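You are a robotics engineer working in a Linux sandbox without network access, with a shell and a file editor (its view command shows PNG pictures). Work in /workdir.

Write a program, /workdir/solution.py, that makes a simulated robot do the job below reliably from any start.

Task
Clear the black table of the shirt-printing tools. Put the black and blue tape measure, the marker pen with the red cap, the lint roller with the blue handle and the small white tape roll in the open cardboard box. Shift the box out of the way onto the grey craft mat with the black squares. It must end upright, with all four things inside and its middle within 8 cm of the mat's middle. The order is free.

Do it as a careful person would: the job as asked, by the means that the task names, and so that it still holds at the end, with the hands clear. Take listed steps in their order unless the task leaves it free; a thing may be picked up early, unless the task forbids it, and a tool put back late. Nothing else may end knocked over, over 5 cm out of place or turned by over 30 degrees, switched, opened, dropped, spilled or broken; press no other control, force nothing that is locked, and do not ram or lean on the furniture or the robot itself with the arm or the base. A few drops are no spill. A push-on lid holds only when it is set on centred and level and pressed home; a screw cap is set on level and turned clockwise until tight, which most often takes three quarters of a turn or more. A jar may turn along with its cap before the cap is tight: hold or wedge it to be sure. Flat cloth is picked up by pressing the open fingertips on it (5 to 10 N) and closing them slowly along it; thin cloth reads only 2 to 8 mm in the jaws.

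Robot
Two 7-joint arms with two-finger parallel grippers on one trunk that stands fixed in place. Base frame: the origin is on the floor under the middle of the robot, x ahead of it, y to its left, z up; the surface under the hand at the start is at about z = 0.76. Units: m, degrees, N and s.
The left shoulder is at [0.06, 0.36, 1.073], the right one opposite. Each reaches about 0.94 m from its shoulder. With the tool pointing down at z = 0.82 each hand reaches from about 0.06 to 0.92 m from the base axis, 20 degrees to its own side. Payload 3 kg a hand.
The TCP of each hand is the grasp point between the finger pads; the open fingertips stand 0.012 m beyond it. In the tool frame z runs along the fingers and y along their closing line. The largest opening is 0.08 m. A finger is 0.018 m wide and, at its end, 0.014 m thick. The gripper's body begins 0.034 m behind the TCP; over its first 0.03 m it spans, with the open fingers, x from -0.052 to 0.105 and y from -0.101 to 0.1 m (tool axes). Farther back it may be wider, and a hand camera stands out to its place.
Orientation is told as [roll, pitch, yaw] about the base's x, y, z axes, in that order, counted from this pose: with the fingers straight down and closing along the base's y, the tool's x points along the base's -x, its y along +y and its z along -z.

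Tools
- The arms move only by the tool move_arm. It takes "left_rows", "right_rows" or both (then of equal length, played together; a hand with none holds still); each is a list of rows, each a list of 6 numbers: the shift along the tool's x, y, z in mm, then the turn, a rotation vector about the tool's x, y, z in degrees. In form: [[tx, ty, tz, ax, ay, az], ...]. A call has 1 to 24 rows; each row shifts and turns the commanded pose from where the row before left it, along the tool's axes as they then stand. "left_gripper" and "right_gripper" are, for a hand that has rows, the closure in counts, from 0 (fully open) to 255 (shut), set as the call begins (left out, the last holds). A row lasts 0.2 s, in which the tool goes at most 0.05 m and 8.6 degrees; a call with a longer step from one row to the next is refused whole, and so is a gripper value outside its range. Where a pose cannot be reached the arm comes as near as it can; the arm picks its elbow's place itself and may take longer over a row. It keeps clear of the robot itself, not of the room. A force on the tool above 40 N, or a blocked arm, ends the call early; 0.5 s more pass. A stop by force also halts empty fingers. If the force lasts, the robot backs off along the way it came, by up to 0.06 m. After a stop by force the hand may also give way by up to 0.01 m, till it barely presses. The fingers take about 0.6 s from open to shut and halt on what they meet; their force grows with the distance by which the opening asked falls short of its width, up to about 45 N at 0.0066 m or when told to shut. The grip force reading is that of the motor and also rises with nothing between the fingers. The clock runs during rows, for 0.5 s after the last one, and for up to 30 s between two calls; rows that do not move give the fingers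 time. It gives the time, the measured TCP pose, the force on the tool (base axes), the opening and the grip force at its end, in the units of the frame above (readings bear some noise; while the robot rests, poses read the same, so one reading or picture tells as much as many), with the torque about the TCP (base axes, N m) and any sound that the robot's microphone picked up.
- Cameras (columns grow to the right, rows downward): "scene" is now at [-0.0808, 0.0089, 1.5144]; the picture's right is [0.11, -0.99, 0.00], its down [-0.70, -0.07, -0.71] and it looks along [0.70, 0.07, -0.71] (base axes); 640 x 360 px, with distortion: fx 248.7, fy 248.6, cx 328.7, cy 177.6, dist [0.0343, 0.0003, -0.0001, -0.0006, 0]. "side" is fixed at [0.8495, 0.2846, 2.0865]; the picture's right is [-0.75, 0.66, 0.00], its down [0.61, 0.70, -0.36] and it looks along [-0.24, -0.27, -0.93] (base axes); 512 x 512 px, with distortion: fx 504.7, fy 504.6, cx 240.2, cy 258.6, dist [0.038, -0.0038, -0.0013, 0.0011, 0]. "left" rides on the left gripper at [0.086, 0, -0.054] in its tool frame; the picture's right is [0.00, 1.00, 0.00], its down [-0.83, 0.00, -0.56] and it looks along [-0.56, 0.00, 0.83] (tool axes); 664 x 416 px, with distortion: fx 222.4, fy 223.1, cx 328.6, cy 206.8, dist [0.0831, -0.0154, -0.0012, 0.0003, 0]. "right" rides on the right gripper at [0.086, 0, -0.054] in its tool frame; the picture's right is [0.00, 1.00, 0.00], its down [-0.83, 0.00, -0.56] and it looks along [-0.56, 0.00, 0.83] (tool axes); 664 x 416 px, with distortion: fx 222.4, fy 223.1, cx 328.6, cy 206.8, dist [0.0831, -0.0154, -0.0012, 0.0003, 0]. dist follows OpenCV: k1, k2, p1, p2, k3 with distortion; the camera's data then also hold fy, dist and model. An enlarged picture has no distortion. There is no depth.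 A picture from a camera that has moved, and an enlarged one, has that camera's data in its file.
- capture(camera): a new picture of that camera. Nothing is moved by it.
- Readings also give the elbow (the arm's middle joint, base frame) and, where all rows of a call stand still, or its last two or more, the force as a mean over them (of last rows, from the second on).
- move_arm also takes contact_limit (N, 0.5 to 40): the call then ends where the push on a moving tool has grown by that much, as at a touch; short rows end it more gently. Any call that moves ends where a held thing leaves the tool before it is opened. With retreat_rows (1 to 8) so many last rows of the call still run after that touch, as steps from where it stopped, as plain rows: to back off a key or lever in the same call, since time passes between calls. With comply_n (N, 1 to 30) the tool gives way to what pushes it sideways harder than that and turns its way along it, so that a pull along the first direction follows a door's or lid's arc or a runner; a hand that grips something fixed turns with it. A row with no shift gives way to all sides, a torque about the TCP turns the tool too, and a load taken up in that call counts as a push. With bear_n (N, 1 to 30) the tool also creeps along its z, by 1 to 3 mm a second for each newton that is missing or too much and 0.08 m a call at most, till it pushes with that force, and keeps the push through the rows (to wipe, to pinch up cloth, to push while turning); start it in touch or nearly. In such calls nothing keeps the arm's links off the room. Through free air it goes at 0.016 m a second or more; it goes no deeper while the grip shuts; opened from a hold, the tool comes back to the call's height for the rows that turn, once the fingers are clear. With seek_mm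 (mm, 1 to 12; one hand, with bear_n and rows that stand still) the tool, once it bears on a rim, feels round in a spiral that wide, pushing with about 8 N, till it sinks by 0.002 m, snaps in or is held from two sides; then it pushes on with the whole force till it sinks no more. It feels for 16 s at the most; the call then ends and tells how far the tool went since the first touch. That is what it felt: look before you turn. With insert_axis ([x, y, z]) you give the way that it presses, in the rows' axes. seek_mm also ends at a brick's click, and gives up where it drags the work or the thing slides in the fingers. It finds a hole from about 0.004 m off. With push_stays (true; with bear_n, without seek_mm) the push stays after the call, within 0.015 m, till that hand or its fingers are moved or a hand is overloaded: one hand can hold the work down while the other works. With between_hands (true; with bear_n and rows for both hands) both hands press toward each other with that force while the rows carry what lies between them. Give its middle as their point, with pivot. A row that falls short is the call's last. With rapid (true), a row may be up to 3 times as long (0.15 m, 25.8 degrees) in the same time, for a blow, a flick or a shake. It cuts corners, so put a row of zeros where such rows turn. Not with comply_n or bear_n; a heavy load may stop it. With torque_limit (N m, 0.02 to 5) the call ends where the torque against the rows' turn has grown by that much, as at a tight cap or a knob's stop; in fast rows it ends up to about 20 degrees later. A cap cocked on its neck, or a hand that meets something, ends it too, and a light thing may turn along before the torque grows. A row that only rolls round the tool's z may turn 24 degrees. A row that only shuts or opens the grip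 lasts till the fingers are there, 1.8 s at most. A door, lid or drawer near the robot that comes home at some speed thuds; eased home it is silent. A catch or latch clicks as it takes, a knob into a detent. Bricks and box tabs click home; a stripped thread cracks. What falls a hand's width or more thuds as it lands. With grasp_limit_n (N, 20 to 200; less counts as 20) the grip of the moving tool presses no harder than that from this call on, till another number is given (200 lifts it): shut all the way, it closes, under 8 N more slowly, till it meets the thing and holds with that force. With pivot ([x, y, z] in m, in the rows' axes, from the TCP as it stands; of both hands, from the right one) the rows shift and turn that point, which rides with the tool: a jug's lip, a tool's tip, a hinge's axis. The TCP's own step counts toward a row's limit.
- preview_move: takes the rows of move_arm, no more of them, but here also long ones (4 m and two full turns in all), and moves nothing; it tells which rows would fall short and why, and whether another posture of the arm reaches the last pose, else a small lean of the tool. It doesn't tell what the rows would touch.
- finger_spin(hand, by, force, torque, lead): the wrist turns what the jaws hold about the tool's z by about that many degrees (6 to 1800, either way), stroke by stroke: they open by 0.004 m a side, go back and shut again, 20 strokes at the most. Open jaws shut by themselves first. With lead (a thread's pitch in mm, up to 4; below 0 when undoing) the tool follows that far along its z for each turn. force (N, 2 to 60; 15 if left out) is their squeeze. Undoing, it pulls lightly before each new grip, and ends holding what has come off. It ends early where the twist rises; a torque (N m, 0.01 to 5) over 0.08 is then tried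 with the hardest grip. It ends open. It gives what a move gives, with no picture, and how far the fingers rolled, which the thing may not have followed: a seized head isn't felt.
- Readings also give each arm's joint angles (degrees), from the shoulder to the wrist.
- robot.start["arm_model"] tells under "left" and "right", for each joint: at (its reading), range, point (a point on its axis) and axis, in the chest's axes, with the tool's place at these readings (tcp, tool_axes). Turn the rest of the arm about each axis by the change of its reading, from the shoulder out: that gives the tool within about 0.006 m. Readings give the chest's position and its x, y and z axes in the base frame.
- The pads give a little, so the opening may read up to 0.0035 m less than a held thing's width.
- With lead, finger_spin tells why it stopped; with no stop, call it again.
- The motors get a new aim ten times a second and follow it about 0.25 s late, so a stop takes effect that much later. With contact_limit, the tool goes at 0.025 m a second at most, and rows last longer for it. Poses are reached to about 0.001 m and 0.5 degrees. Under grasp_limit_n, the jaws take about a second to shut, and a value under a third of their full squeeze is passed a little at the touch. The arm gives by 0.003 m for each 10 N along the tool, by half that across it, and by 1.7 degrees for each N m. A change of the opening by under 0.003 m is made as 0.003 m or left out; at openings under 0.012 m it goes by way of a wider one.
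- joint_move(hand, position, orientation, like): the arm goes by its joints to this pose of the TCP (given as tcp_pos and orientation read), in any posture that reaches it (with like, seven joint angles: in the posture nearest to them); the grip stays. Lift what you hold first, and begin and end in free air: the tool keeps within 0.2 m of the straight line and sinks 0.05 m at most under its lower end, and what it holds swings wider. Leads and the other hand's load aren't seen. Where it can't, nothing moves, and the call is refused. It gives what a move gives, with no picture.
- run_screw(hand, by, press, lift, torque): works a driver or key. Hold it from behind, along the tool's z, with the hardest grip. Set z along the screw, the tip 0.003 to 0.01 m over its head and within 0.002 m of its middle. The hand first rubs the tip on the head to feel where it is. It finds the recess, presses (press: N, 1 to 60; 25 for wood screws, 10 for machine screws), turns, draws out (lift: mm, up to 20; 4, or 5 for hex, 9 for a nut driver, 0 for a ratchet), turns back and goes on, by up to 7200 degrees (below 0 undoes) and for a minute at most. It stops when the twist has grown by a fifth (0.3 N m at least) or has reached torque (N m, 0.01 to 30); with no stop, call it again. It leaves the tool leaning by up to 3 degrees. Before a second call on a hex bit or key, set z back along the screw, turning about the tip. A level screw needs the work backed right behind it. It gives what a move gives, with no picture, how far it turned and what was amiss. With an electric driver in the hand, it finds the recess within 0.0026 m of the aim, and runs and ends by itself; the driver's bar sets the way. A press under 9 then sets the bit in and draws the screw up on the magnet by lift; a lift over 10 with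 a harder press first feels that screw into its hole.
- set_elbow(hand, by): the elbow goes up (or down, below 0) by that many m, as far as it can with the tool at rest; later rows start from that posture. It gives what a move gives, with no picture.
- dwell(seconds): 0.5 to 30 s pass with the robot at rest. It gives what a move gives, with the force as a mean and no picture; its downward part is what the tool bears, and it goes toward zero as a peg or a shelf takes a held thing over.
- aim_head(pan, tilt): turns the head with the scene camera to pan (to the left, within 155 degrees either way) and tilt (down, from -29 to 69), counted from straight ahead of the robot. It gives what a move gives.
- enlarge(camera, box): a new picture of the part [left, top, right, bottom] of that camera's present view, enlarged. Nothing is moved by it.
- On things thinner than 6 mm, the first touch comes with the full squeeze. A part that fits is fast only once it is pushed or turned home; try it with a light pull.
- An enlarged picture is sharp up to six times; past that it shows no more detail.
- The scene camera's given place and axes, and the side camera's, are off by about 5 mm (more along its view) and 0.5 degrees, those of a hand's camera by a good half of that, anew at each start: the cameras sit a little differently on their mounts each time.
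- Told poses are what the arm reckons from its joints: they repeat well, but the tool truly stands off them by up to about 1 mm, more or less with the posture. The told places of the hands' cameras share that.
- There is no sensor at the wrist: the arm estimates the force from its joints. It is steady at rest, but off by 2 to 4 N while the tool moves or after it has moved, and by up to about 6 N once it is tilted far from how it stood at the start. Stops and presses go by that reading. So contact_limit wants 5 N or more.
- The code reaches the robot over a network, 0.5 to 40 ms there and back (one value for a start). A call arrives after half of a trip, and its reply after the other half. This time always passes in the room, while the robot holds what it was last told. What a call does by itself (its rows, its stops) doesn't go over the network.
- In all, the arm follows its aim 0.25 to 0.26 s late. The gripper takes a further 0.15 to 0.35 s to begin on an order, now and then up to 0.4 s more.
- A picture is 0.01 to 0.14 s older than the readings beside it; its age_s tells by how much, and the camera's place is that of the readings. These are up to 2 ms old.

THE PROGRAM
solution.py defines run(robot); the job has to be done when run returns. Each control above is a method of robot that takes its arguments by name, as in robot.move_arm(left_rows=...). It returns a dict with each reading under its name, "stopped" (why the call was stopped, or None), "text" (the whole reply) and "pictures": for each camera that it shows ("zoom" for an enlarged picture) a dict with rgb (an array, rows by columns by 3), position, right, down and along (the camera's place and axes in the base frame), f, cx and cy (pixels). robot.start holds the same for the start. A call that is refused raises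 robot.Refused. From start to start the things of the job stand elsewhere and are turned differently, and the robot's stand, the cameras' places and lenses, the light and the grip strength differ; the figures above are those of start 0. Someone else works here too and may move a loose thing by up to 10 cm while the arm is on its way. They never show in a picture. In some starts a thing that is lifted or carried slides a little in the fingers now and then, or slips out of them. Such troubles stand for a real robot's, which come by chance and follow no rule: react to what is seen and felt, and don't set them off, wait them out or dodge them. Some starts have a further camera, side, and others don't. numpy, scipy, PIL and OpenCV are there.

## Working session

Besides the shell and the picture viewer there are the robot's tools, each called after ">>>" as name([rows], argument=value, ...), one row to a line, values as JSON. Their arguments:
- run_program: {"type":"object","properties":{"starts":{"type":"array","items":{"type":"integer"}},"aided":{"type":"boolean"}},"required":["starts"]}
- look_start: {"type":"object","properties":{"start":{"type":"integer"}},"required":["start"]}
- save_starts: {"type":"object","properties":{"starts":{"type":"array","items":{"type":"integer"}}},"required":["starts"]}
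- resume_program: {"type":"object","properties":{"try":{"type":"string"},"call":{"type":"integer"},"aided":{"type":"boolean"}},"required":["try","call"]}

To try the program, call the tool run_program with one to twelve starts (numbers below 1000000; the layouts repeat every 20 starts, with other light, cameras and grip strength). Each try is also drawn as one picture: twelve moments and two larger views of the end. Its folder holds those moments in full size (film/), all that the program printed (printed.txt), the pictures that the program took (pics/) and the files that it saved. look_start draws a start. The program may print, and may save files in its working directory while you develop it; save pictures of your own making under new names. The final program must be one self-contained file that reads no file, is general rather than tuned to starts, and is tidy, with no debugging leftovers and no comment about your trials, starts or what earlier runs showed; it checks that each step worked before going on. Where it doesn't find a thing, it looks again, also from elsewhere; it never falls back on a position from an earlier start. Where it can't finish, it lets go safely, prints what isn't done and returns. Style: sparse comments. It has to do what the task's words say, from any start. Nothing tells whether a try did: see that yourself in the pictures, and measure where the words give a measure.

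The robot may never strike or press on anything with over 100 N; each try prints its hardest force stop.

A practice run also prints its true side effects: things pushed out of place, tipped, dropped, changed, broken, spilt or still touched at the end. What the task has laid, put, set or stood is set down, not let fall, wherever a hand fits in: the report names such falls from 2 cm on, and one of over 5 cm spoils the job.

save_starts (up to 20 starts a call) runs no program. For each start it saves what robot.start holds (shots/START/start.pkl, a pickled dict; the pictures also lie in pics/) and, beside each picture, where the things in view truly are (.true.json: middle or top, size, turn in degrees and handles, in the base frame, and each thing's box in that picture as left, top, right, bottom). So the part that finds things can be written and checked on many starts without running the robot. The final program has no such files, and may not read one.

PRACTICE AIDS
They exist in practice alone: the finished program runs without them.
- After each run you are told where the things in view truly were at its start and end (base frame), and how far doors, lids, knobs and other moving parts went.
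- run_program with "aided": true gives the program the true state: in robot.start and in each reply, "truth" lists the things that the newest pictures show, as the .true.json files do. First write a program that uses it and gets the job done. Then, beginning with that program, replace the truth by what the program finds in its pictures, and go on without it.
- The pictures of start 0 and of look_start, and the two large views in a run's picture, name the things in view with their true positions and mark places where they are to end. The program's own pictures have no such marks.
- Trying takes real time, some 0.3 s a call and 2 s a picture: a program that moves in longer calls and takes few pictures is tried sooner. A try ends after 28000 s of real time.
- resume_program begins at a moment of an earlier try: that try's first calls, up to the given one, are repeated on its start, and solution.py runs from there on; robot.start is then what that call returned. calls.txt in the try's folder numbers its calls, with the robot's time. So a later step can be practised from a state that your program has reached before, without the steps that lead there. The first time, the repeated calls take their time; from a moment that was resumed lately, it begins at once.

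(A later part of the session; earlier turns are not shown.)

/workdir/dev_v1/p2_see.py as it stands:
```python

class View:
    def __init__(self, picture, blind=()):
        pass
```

```bash
cd /workdir && cat dev/p1_geo.py dev/p2_see.py
```

```text
"""Packs four tools into the cardboard box and shifts the box onto the craft mat.

The empty box is first lifted off whatever it rests on and set down where the hands
reach into it. It is loaded there and then carried to the middle of the mat.
"""
import collections
import itertools

import cv2
import numpy as np
from scipy.optimize import least_squares, minimize
from scipy.spatial.transform import Rotation

TABLE = 0.76
BOX_HEIGHT = 0.16
RIM = TABLE + BOX_HEIGHT
FLOOR = TABLE + 0.007
# Half sizes, across and along the box.
BOX_INNER = np.array([0.091, 0.121])
BOX_WALL = np.array([0.095, 0.125])
BOX_RIM = np.array([0.0985, 0.128])
BOX_FLAPS = np.array([0.117, 0.146])
MAT_HALF = np.array([0.232, 0.311])

TOOL_DOWN = np.diag([-1.0, 1.0, -1.0])
FULL_OPENING = 0.08
TRAVEL_Z = 1.01
BOX_VIEW_Z = 1.07

RING, MARKER, ROLLER, MEASURE = 'white tape roll', 'marker pen', 'lint roller', 'tape measure'
ORDER = [RING, MARKER, ROLLER, MEASURE]
CORNERS = np.array([[1, 1], [-1, 1], [-1, -1], [1, -1]])


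class GiveUp(Exception):
    pass


def rotation(roll=0.0, pitch=0.0, yaw=0.0):
    return Rotation.from_euler('xyz', [roll, pitch, yaw], degrees=True).as_matrix()


def wrap(angle, period=360.0):
    return (angle + period / 2) % period - period / 2


def heading(vector):
    return float(np.degrees(np.arctan2(vector[1], vector[0])))


def at_height(point, z):
    return np.array([point[0], point[1], z])


def flat_distance(a, b):
    return float(np.hypot(a[0] - b[0], a[1] - b[1]))


class Pose:
    def __init__(self, position, axes):
        self.p, self.R = np.array(position, float), axes

    @classmethod
    def level(cls, position, yaw):
        return cls(position, rotation(yaw=yaw))

    @property
    def yaw(self):
        return heading(self.R[:, 0])

    @property
    def tilt(self):
        return float(np.degrees(np.arccos(min(self.R[2, 2], 1))))

    def apply(self, points):
        return np.asarray(points) @ self.R.T + self.p

    def inverse(self):
        return Pose(-self.R.T @ self.p, self.R.T)

    def __matmul__(self, other):
        return Pose(self.apply(other.p), self.R @ other.R)

    def backed_to(self, z):
        return Pose(self.p + self.R[:, 2] * (z - self.p[2]) / self.R[2, 2], self.R)


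# ---------------------------------------------------------------- room for the hand

# Spheres (x, y, z, radius) that fill each thing.
SPHERES = {
    RING: np.array([[0.016 * np.cos(a), 0.016 * np.sin(a), 0, 0.009] for a in np.arange(10) * np.pi / 5]),
    MARKER: np.array([[x, 0, 0, 0.009] for x in np.linspace(-0.059, 0.059, 11)]),
    ROLLER: np.array([[x, 0, 0, 0.026] for x in np.linspace(0.03, 0.082, 5)]
                     + [[x, y, 0, 0.003] for x in (0.009, 0.105) for y in (-0.023, 0.023)]
                     + [[x, 0, 0, 0.013] for x in np.linspace(-0.085, 0.0, 7)] + [[-0.099, 0, 0, 0.0105]]),
    MEASURE: np.array([[x, 0, z, 0.016] for x in (-0.02, 0, 0.02) for z in (-0.0175, 0, 0.0175)]),
}


def columns(name, pose, side=1):
    """Upright columns (x, y, z, radius) round a thing; z is their top, or with side -1 their foot."""
    radii = SPHERES[name][:, 3]
    return np.column_stack([pose.apply(SPHERES[name][:, :3]) + np.outer(side * radii, [0, 0, 1]), radii])


def hand_columns(opening):
    """Columns (x, y, foot, radius) of the upright hand about its TCP; the camera is towards -x."""
    body = [[0, y, 0.034, 0.021] for y in np.linspace(-0.08, 0.08, 11)]
    body += [[0.011 * sx, 0.096 * sy, 0.034, 0.006] for sx, sy in CORNERS]
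    block = [[0.047, y, 0.036, 0.006] for y in (-0.01, 0.01)] + [[0.033, 0, 0.036, 0.017]]
    camera = [[-0.102, y, 0.045, 0.006] for y in (-0.007, 0.007)] + [[-0.086, 0, 0.034, 0.016], [-0.05, 0, 0.06, 0.015]]
    wrist = [[0, 0, 0.1, 0.045], [0, 0.06, 0.1, 0.035]]
    fingers = [[0, s * (opening / 2 + out), foot, radius] for s in (-1, 1)
               for out, foot, radius in ((0.006, -0.012, 0.0095), (0.015, 0.008, 0.012))]
    return np.array(body + block + camera + wrist + fingers)


def outline(half, z, count):
    corners = CORNERS * half
    sides = [np.linspace(a, b, count, endpoint=False) for a, b in zip(corners, np.roll(corners, 1, 0))]
    return np.column_stack([np.vstack(sides), np.full(4 * count, z)])


def box_columns(box):
    points = np.vstack([outline(BOX_WALL, BOX_HEIGHT, 24), outline(BOX_FLAPS - 0.006, BOX_HEIGHT - 0.04, 24)])
    return np.column_stack([box.apply(points), np.full(len(points), 0.007)])


def gaps(moving, frame, obstacles):
    """The level and the upright gap between each column lowered to this frame and each standing one."""
    fixed, feet = np.vstack(obstacles), frame.apply(moving[:, :3])
    beside = np.hypot(feet[:, :1] - fixed[:, 0], feet[:, 1:2] - fixed[:, 1]) - moving[:, 3:] - fixed[:, 3]
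    return beside, feet[:, 2:] - fixed[:, 2]


def clearance(moving, frame, obstacles):
    return float(np.maximum(*gaps(moving, frame, obstacles)).min()) if obstacles else np.inf


def propped_height(moving, frame, obstacles):
    """How far above this frame the standing columns stop the lowered ones."""
    if not obstacles:
        return 0.0
    beside, above = gaps(moving, frame, obstacles)
    return float(np.max(-above[beside < 0], initial=0))


def gap_beside_box(middle, obstacles):
    if not obstacles:
        return np.inf
    fixed = np.vstack(obstacles)
    return float(((np.abs(fixed[:, :2] - middle) - BOX_WALL).max(1) - fixed[:, 3]).min())


class Room:
    """Where in the box the TCP may be, for these columns turned by this angle."""

    def __init__(self, moving, angle):
        xy = moving[:, :2] @ rotation(yaw=angle)[:2, :2].T
        low = -BOX_INNER - (xy - moving[:, 3:]).min(0)
        high = BOX_INNER - (xy + moving[:, 3:]).max(0)
        self.middle, self.play = (low + high) / 2, (high - low) / 2

    def spot(self, share):
        return self.middle + np.array(share) * np.maximum(self.play - 0.002, 0)


Hold = collections.namedtuple('Hold', 'yaw ahead up width cost')
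Grasp = collections.namedtuple('Grasp', 'arm frame angles width opening gap cost')
Place = collections.namedtuple('Place', 'angle yaw room spot usual')


def holds(name, pose):
    flips = (0, 180)
    if name == MARKER:
        return [Hold(pose.yaw + flip, ahead, 0.007, 0.017, abs(ahead - 0.015))
                for flip in flips for ahead in (0.015, 0.005, 0.03, 0.045)]
    if name == ROLLER:
        return [Hold(pose.yaw, 0.012, 0, 0.052, 0), Hold(pose.yaw + 180, -0.012, 0, 0.052, 0.03)]
    if name == RING:
        return [Hold(yaw, 0, 0.007, 0.05, 0) for yaw in range(-180, 180, 15)]
    if abs(pose.R[2, 1]) < 0.7:
        return [Hold(heading(pose.R[:, 1]) + 90 + flip, ahead, 0.012, 0.032, abs(ahead + 0.01))
                for flip in flips for ahead in (-0.01, 0.0)]
    return [Hold(heading(pose.R[:, 2]) + turn, 0, 0.003, 0.067, 0) for turn in (0, 90, 180, 270)]


# ---------------------------------------------------------------- seeing

CAMERA_IN_HAND = np.array([-0.086, 0, 0.054])
WHITE, RED, BLUE, GREY, DARK = range(1, 6)


def rod(*sections, axis=0, sides=14):
    """Points round an axis; each section is a place along it and the radius there."""
    turns = np.arange(sides) * 2 * np.pi / sides
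    points = [[along, radius * np.cos(turn), radius * np.sin(turn)] for along, radius in sections for turn in turns]
    return np.roll(points, axis, 1)


def block(xs, ys, zs):
    return np.array(list(itertools.product(xs, ys, zs)))


MARKER_TAIL = rod((-0.0675, 0.007), (-0.06, 0.008))
PARTS = {
    RING: [(GREY, rod((-0.009, 0.025), (0.009, 0.025), axis=2)), (WHITE, rod((0.009, 0.025), axis=2)),
           (DARK, rod((0.0091, 0.0125), axis=2))],
    MARKER: [(RED, rod((0.018, 0.009), (0.0675, 0.008))), (WHITE, rod((-0.06, 0.008), (0.017, 0.0085))),
             (RED, MARKER_TAIL)],
    ROLLER: [(WHITE, rod((0.006, 0.026), (0.107, 0.026))), (BLUE, rod((0.107, 0.018), (0.109, 0.018))),
             (BLUE, rod((-0.02, 0.01), (0.006, 0.0145))), (BLUE, rod((-0.108, 0.009), (-0.07, 0.013), (-0.02, 0.01)))],
    MEASURE: [(DARK, np.vstack([rod((-0.0155, 0.0335), (0.0155, 0.0335), axis=1),
                                block((-0.033, 0.034), (-0.0155, 0.0155), (-0.033,))])),
              (BLUE, rod((0.0155, 0.0265), (0.019, 0.0265), axis=1)),
              (BLUE, rod((-0.0155, 0.0265), (-0.019, 0.0265), axis=1)),
              (DARK, block((-0.009, 0.01), (0.02,), (-0.02, 0.025))),
              (DARK, block((-0.02, 0.018), (-0.0192,), (-0.007, 0.007))),
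              (BLUE, block((-0.008, 0.008), (-0.007, 0.007), (0.0325, 0.0385)) @ rotation(pitch=45).T)],
}
POINTS = {name: np.vstack([points for _, points in parts]) for name, parts in PARTS.items()}


def part_order(points, eye):
    """Sorts the parts of a thing from behind its middle to before it."""
    middle = points.mean(0)
    return np.linalg.norm(middle) * (1 if eye @ middle > (points @ middle).min() else -1)


def fill(canvas, pixels, value):
    cv2.fillConvexPoly(canvas, cv2.convexHull(np.int32(np.round(pixels * 16))), value, shift=4)


def grown(mask, radius):
    return cv2.dilate(mask.astype(np.uint8), np.ones((2 * radius + 1,) * 2, np.uint8)) > 0


class View:
    """A hand camera's picture, without distortion, and where in it the hand and its load are not in the way."""

    def __init__(self, picture, arm):
        self.camera = Pose(picture['position'] + arm.frame.R @ arm.camera_shift,
                           np.column_stack([picture[key] for key in ('right', 'down', 'along')]))
        self.lens = np.array([[picture['f'], 0, picture['cx']], [0, picture['fy'], picture['cy']], [0, 0, 1]])
        distortion = np.array(picture['dist'], float)
        self.rgb = cv2.undistort(picture['rgb'].astype(np.float32), self.lens, distortion)
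        self.shape = self.rgb.shape[:2]
        blank = cv2.undistort(np.ones(self.shape, np.float32), self.lens, distortion) < 0.99
        finger = [[(0, -0.012), (0.014, -0.012), (0, 0.008), (0.027, 0.008)],
                  [(0.004, 0.008), (0.027, 0.008), (0.004, 0.036), (0.045, 0.036)]]
        hand = [arm.frame.apply([[x, side * (arm.width / 2 + out), z] for out, z in part for x in (-0.01, 0.01)])
                for part in finger for side in (-1, 1)]
        load = [(arm.frame @ arm.load.pose).apply(points) for _, points in PARTS[arm.load.name]] if arm.load else []
        self.clear = ~(grown(blank | self.covered(hand), 4) | grown(self.covered(load), 16))

    def project(self, points):
        rays = (np.asarray(points) - self.camera.p) @ self.camera.R @ self.lens.T
        return rays[..., :2] / np.maximum(rays[..., 2:], 0.004)

    def pixels_for(self, length, point):
        return int(length * self.lens[0, 0] / np.linalg.norm(point - self.camera.p))

    def on_level(self, pixel, z):
        ray = self.camera.R @ np.linalg.solve(self.lens, [*pixel, 1])
        return self.camera.p + ray * (z - self.camera.p[2]) / min(ray[2], -0.05)

    def covered(self, bodies):
        canvas = np.zeros(self.shape, np.uint8)
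        for points in bodies:
            fill(canvas, self.project(points), 1)
        return canvas > 0

    def draw(self, name, pose, canvas, corner=0):
        eye = pose.inverse().apply(self.camera.p)
        for colour, points in sorted(PARTS[name], key=lambda part: part_order(part[1], eye)):
            fill(canvas, self.project(pose.apply(points)) - corner, colour)
        return canvas

    def sample(self, image, points):
        return cv2.remap(image.astype(np.float32), self.project(points).astype(np.float32), None, cv2.INTER_LINEAR)


def level_grid(xs, ys, z, step):
    return np.stack(np.meshgrid(np.arange(*xs, step), np.arange(*ys, step), [z], indexing='ij'), -1)[:, :, 0]


# The corners of the box's rim, of the flaps that hang outside its walls, and of its bottom.
BOX_BODY = np.vstack([outline(BOX_RIM, BOX_HEIGHT, 1), outline([0.114, 0.125], 0.068, 1),
                      outline([0.095, 0.144], 0.068, 1), outline(BOX_WALL, 0, 1)])


def box_body(box):
    return box.apply(BOX_BODY)


def box_pose(x, y, yaw, rise=0.0, roll=0.0, pitch=0.0):
    axes = rotation(roll, pitch, yaw)
    return Pose((x, y, TABLE + rise + np.abs(axes[2, :2]) @ BOX_WALL), axes)


def box_guesses(view, brown, step=0.005):
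    grid = level_grid((0.1, 1.25), (-0.6, 0.8), RIM, step)
    near = np.linalg.norm(grid - view.camera.p, axis=2) < 3.5 * (view.camera.p[2] - RIM)
    level = view.sample(np.clip(2 * brown - 1.6, -1, 1) * view.clear, grid) * near
    offsets, found = level_grid((-0.19, 0.191), (-0.19, 0.191), 0, step), []
    for yaw in range(-90, 90, 5):
        outside = (np.abs(offsets @ rotation(yaw=yaw))[..., :2] - BOX_RIM).max(2)
        kernel = 0.15 * (outside < 0) - np.sign(outside) * (np.abs(outside) < 0.018)
        _, score, _, (column, row) = cv2.minMaxLoc(cv2.filter2D(level, -1, kernel, borderType=cv2.BORDER_CONSTANT))
        found.append((score, *grid[row, column, :2], yaw))
    return [guess[1:] for guess in sorted(found)[-3:]]


def box_edges(view, card, box, reach):
    """Points of the box's outline in its own frame; for each, its normal in the view, and the pixel and
    the height of the strongest step out of cardboard along that normal."""
    corners = view.project(box_body(box))
    hull = cv2.convexHull(np.float32(corners), returnPoints=False)[:, 0]
    points, normals = [], []
    for a, b in zip(hull, np.roll(hull, -1)):
        side = np.linspace(BOX_BODY[a], BOX_BODY[b], int(np.linalg.norm(BOX_BODY[a] - BOX_BODY[b]) / 0.005) + 2)[2:-2]
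        dx, dy = (corners[b] - corners[a]) / np.linalg.norm(corners[b] - corners[a])
        points += list(side)
        normals += [(dy, -dx)] * len(side)
    points, normals, offsets = np.array(points), np.array(normals), np.arange(-reach - 2, reach + 2.1, 0.5)
    pixels = np.float32(view.project(box.apply(points))[:, None] + normals[:, None] * offsets[:, None])
    brown, light, clear = np.moveaxis(cv2.remap(card, pixels, None, cv2.INTER_LINEAR), 2, 0)
    steps = (brown[:, :-8] - brown[:, 8:]) * (clear[:, :-8] * clear[:, 8:] > 0.99)
    steps += np.clip(0.15 * (light[:, :-8] - light[:, 8:]), 0, np.maximum(2 * steps, 0))
    shown = clear[:, len(offsets) // 2] > 0.99
    return points[shown], normals[shown], pixels[shown, 4 + steps[shown].argmax(1)], steps[shown].max(1)


def fit_box(view, card, start, lean=()):
    """How well the box's outline is borne out near the start, and box_pose's values there."""
    values = np.array(start, float)
    stiffness = np.array([0, 0, 0, 500, 0.4, 0.4])[:len(values)]
    for reach in (0.02, 0.012, 0.007, 0.005):
        box = box_pose(*values, *lean)
        points, normals, aims, steps = box_edges(view, card, box, view.pixels_for(reach, at_height(box.p, RIM)) + 2)
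        sureness, strength = np.where(points[:, 2] > BOX_HEIGHT - 0.001, 1, 0.35), np.clip(steps - 0.2, 0, 1)

        def misfit(guess):
            return sureness * ((view.project(box_pose(*guess, *lean).apply(points)) - aims) * normals).sum(1)

        values = least_squares(lambda guess: np.r_[strength * misfit(guess), stiffness * guess], values,
                               loss='soft_l1', x_scale='jac', max_nfev=15).x
    borne = (steps > 0.3) & (np.abs(misfit(values)) < 2.5)
    on_ends = np.argmax(np.abs(points[:, :2]) - BOX_RIM, 1) == 1
    support = min(borne[on_ends].sum(), borne[~on_ends].sum()) / (7 if len(lean) else 12)
    possible = abs(values[3]) < 0.02 and values[0] > 0.25
    return borne.sum() / max(len(borne), 1) * min(support, 1) * possible, [*values, *lean]


def see_box(view, expected, same_lean=True):
    """The box's pose, or None. It may lean on something that lies under it."""
    red, green, blue = np.moveaxis(np.sqrt(cv2.GaussianBlur(view.rgb, (3, 3), 0.6) + 10), 2, 0)
    warmth = red - blue - np.percentile((red - blue)[view.clear], 25)
    card = np.float32(np.dstack([np.minimum(warmth, 0.8 + warmth / 2), green, view.clear]))
    starts = box_guesses(view, warmth) + ([(*expected.p[:2], expected.yaw)] if expected else [])
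    if same_lean:
        lean = Rotation.from_matrix(expected.R).as_euler('xyz', degrees=True)[:2]
        score, values = max(fit_box(view, card, (*start, 0), lean) for start in starts)
    else:
        score, values = max(fit_box(view, card, (*start, 0, 0, 0)) for start in starts)
        level = max(fit_box(view, card, (*start, 0), (0, 0)) for start in starts + [values[:3]])
        if level[0] > score - 0.1:
            values = level[1]
    SCORES['tilted'] = score, values; SCORES['box'] = score, box_pose(*values[:2], wrap(values[2], 180), 0, *values[4:]); SCORES['card'] = card, box_pose(*values)
    return box_pose(*values[:2], wrap(values[2], 180), 0, *values[4:]) if score > 0.65 else None


def see_mat(view, box, step=0.006):
    grid = level_grid((0.3, 1.4), (-0.6, 0.8), TABLE + 0.002, step)
    shown = np.float32(view.sample(view.clear & ~view.covered([box_body(box)] if box else []), grid) > 0.99)
    light = view.sample(np.log(view.rgb[..., 1] + 10) - 4.5, grid) * shown
    offsets, found = level_grid((-0.42, 0.421), (-0.42, 0.421), 0, step), []

    def total(image, kernel):
        return cv2.filter2D(image, -1, np.float32(kernel), borderType=cv2.BORDER_CONSTANT)

    for yaw in range(-45, 46, 5):
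        local = np.abs(offsets @ rotation(yaw=yaw))[..., :2]
        out, beyond = local.max(2), (local - MAT_HALF).max(2)
        region = beyond < 0.025
        black = region & ((beyond > 0) | ((out < 0.145) & ((out - 0.023) % 0.048 < 0.025)))
        area = total(shown, region) + 1
        mean, share = total(light, region) / area, total(shown, black) / area
        spread = np.sqrt(np.abs((total(light ** 2, region) / area - mean ** 2 + 0.01) * (share * (1 - share) + 0.01)))
        match = (share * mean - total(light, black) / area) / spread * (area > 0.25 * region.sum())
        _, score, _, (column, row) = cv2.minMaxLoc(match)
        found.append((score, *grid[row, column, :2]))
    score, x, y = max(found)
    SCORES['mat'] = score, x, y
    return np.array([x, y]) if score > 0.6 else None


# The ways that each thing can rest, the usual one first; yaws is the span of turns that look different.
Stance = collections.namedtuple('Stance', 'height roll pitch yaws', defaults=(0, 0, 360))
STANCES = {RING: [Stance(0.009, yaws=1)], MARKER: [Stance(0.009)], ROLLER: [Stance(0.026)],
           MEASURE: [Stance(0.033), Stance(0.018, roll=90), Stance(0.018, roll=-90),
                     Stance(0.034, pitch=100), Stance(0.034, pitch=-100)]}
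# The patch that gives a thing away: its colour, its place along the thing, and its inner and outer radius.
CLUES = {RING: (WHITE, 0, 0.011, 0.024), MARKER: (RED, 0.043, 0, 0.014), ROLLER: (BLUE, -0.05, 0, 0.025),
         MEASURE: (BLUE, 0, 0, 0.016)}
LEAST_CONTRAST = {WHITE: 0.45, RED: 0.3, BLUE: 0.25}
LEAST_SHARE = {RING: 0.85, MARKER: 0.6, ROLLER: 0.6, MEASURE: 1.0}
LEAST_LIKENESS = 0.73
PAD = 90


class Ground:
    def __init__(self, view, box, inside, dark):
        self.view, self.box, self.inside = view, box, inside
        self.z = FLOOR if inside else TABLE
        if inside:
            self.shown = view.clear & view.covered([box.apply(outline(BOX_INNER, BOX_HEIGHT, 1))])
        else:
            self.shown = view.clear & ~grown(view.covered([box_body(box)]), 2)
        rgb = cv2.GaussianBlur(view.rgb, (3, 3), 0.6) * (dark.mean() / dark)
        red, green, blue = np.moveaxis(np.log(rgb + (6 if inside else 15)), 2, 0)
        darkest = 0 if inside else np.log(dark.mean() + 15)
        self.tints = {WHITE: np.maximum(np.minimum(np.minimum(red, green), blue), darkest),
                      RED: np.clip(red - np.maximum(green, blue) - np.abs(green - blue), 0.1, 0.7),
                      BLUE: np.clip(blue - (red + green) / 2, -0.2 if inside else 0.05, 0.7)}

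    def bears(self, points):
        local = np.abs(self.box.inverse().apply(points)[..., :2])
        in_sight = np.linalg.norm(points - self.view.camera.p, axis=-1) < 1.9 * (self.view.camera.p[2] - self.z)
        return in_sight & (np.all(local < BOX_INNER, -1) == self.inside)

    def resting(self, stance, x, y, yaw):
        return Pose((x, y, self.z + stance.height), rotation(stance.roll, stance.pitch, yaw))

    def drawing(self, name, pose):
        """The window of the view round the thing in this pose, its colours drawn there, and the window's margin."""
        view = self.view
        pixels = view.project(pose.apply(POINTS[name]))
        margin = np.clip(view.pixels_for(0.012, pose.p), 5, 14)
        low = np.clip(pixels.min(0) - margin, 0, np.array(view.shape[::-1]) - 2).astype(int)
        high = np.clip(pixels.max(0) + margin, low + 2, view.shape[::-1]).astype(int)
        drawn = view.draw(name, pose, np.zeros((high - low)[::-1], np.uint8), low)
        return np.s_[low[1]:high[1], low[0]:high[0]], drawn, margin

    def agreement(self, colour, part, window, counted):
        part = cv2.GaussianBlur(np.float32(part), (5, 5), 1)
        expected, found = part[counted], self.tints[colour][window][counted]
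        if expected.sum() < 20 or expected.std() < 0.05:
            return 0.0
        contrast = np.mean((expected - expected.mean()) * found) / expected.var()
        return contrast * expected.std() / (found.std() + 1e-3) * np.clip(contrast / LEAST_CONTRAST[colour], 0, 1)

    def likeness(self, name, pose):
        """How well the colours of the thing in this pose go with those in the view; at most 1."""
        window, drawn, margin = self.drawing(name, pose)
        shown, fits = self.shown[window], {}
        for colour in {colour for colour, _ in PARTS[name]} & set(self.tints):
            part = (drawn == colour) + 0.5 * (drawn == GREY)
            if part[shown].sum() <= 0.4 * part.sum():
                return 0.0
            fits[colour] = self.agreement(colour, part, window, grown(drawn, margin) & shown)
        if name in (RING, MARKER) and not self.inside:
            # On paper or on the mat, white stands out only against the ring's hole or the marker's two red ends.
            others = np.isin(drawn, (DARK, RED))
            within = self.agreement(WHITE, ~others, window, (others | (drawn == WHITE)) & shown)
            if name == MARKER:
                within *= min(0.5 + 2 * self.view.sample(self.tints[RED], pose.apply([MARKER_TAIL])).max(), 1)
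            fits[WHITE] = max(fits[WHITE], 0.92 * within)
        return float(np.mean(list(fits.values())) + min(fits.values())) / 2

    def clues(self, name, count=5, step=0.004):
        colour, _, inner, outer = CLUES[name]
        grid = level_grid((0.2, 1.15), (-0.65, 0.8), self.z + STANCES[name][0].height + 0.006, step)
        shown = self.view.sample(self.shown, grid)
        tint = self.view.sample(self.tints[colour] * self.shown, grid)
        radius = np.linalg.norm(level_grid((-0.048, 0.05), (-0.048, 0.05), 0, step), axis=2)

        def mean(kernel):
            return cv2.filter2D(tint, -1, np.float32(kernel)) / (cv2.filter2D(shown, -1, np.float32(kernel)) + 0.01)

        patch = mean((radius >= inner) & (radius <= outer))
        rest = mean((radius > outer + 0.004) & (radius < outer + 0.02))
        strength = patch - rest
        if inner:
            hole, dimmest = mean(radius < inner), cv2.erode(tint, np.uint8(np.abs(radius - 0.018) < 0.002))
            strength = np.maximum(patch - np.maximum(rest, hole), dimmest - hole)
        strength *= (shown > 0.5) * self.bears(grid)
        peaks = (strength == cv2.dilate(strength, np.ones((13, 13)))) & (strength > LEAST_CONTRAST[colour] / 15)
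        return list(grid[peaks][np.argsort(-strength[peaks])[:count]])

    def aligned(self, name, stance, yaw, clue, tint):
        """The x, y and yaw of the thing when it is shifted to where its telling colour is strongest near the clue."""
        colour, along = CLUES[name][:2]
        pose = self.resting(stance, *(clue - along * rotation(yaw=yaw)[:, 0])[:2], yaw)
        (rows, cols), drawn, _ = self.drawing(name, pose)
        reach = min(self.view.pixels_for(0.004 if name == RING else 0.045, clue), PAD)
        near = tint[rows.start + PAD - reach:rows.stop + PAD + reach, cols.start + PAD - reach:cols.stop + PAD + reach]
        match = cv2.matchTemplate(near, np.float32(drawn == colour), cv2.TM_CCOEFF)
        shift = np.subtract(cv2.minMaxLoc(match)[3], reach)
        return (*(pose.p + self.view.on_level(self.view.project(clue) + shift, clue[2]) - clue)[:2], yaw)

    def refined(self, name, stance, start):
        """The best likeness and pose near the start; a thing that is largely hidden or rests oddly counts for less."""
        steps = np.array([0.004, 0.004, 10])
        simplex = np.vstack([np.zeros(3), np.eye(3)]) + np.divide(start, steps)
        options = {'initial_simplex': simplex, 'xatol': 0.1, 'fatol': 0.002, 'maxfev': 120}
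        best = minimize(lambda x: -self.likeness(name, self.resting(stance, *(x * steps))), simplex[0],
                        method='Nelder-Mead', options=options)
        pose = self.resting(stance, *(best.x * steps))
        share = self.view.sample(self.shown, pose.apply([POINTS[name]])).mean()
        trust = min(share / LEAST_SHARE[name], 1) * (1 if stance == STANCES[name][0] else 0.92)
        return -best.fun * trust * self.bears(pose.p), pose

    def find(self, name, expected):
        """The best likeness and pose of the thing on this ground; it counts for more where it is expected."""
        results, clues, tint = [(0.0, None)], self.clues(name), self.tints[CLUES[name][0]]
        if expected and self.bears(expected.p):
            clues.append(expected.apply([CLUES[name][1], 0, 0]))
        if not clues or not self.shown.any():
            return results[0]
        plain = np.median(tint[self.shown])
        tint = np.pad(np.where(self.shown, tint, plain), PAD, constant_values=plain).astype(np.float32)
        for stance in STANCES[name]:
            yaws = range(0, stance.yaws, 15)
            starts = [self.aligned(name, stance, yaw, clue, tint) for clue in clues for yaw in yaws]
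            rated = sorted((self.likeness(name, self.resting(stance, *start)), start) for start in starts)
            for start in [start for likeness, start in rated[-3:] if likeness > 0.2]:
                likeness, pose = self.refined(name, stance, start)
                results.append((likeness + 0.1 * bool(expected and np.linalg.norm(pose.p - expected.p) < 0.015), pose))
            if max(likeness for likeness, _ in results) > 0.9:
                break
        return max(results, key=lambda result: result[0])


def see_things(view, box, expected):
    table = view.clear & ~view.covered([box_body(box)]) & (view.rgb.max(2) < 110)
    dark = np.median(view.rgb[table], 0) + 1 if table.sum() > 5000 else np.full(3, 40.0)
    grounds = [Ground(view, box, inside, dark) for inside in (False, True)]
    seen = {}
    for name in (ROLLER, MARKER, RING, MEASURE):
        likeness, pose = max((ground.find(name, expected.get(name)) for ground in grounds), key=lambda found: found[0])
        SCORES[name] = likeness, pose
        if likeness > LEAST_LIKENESS:
            seen[name] = pose
            for ground in grounds:
                ground.shown &= ~grown(view.draw(name, pose, np.zeros(view.shape, np.uint8)), 2)
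    return seen
SCORES = {}
```

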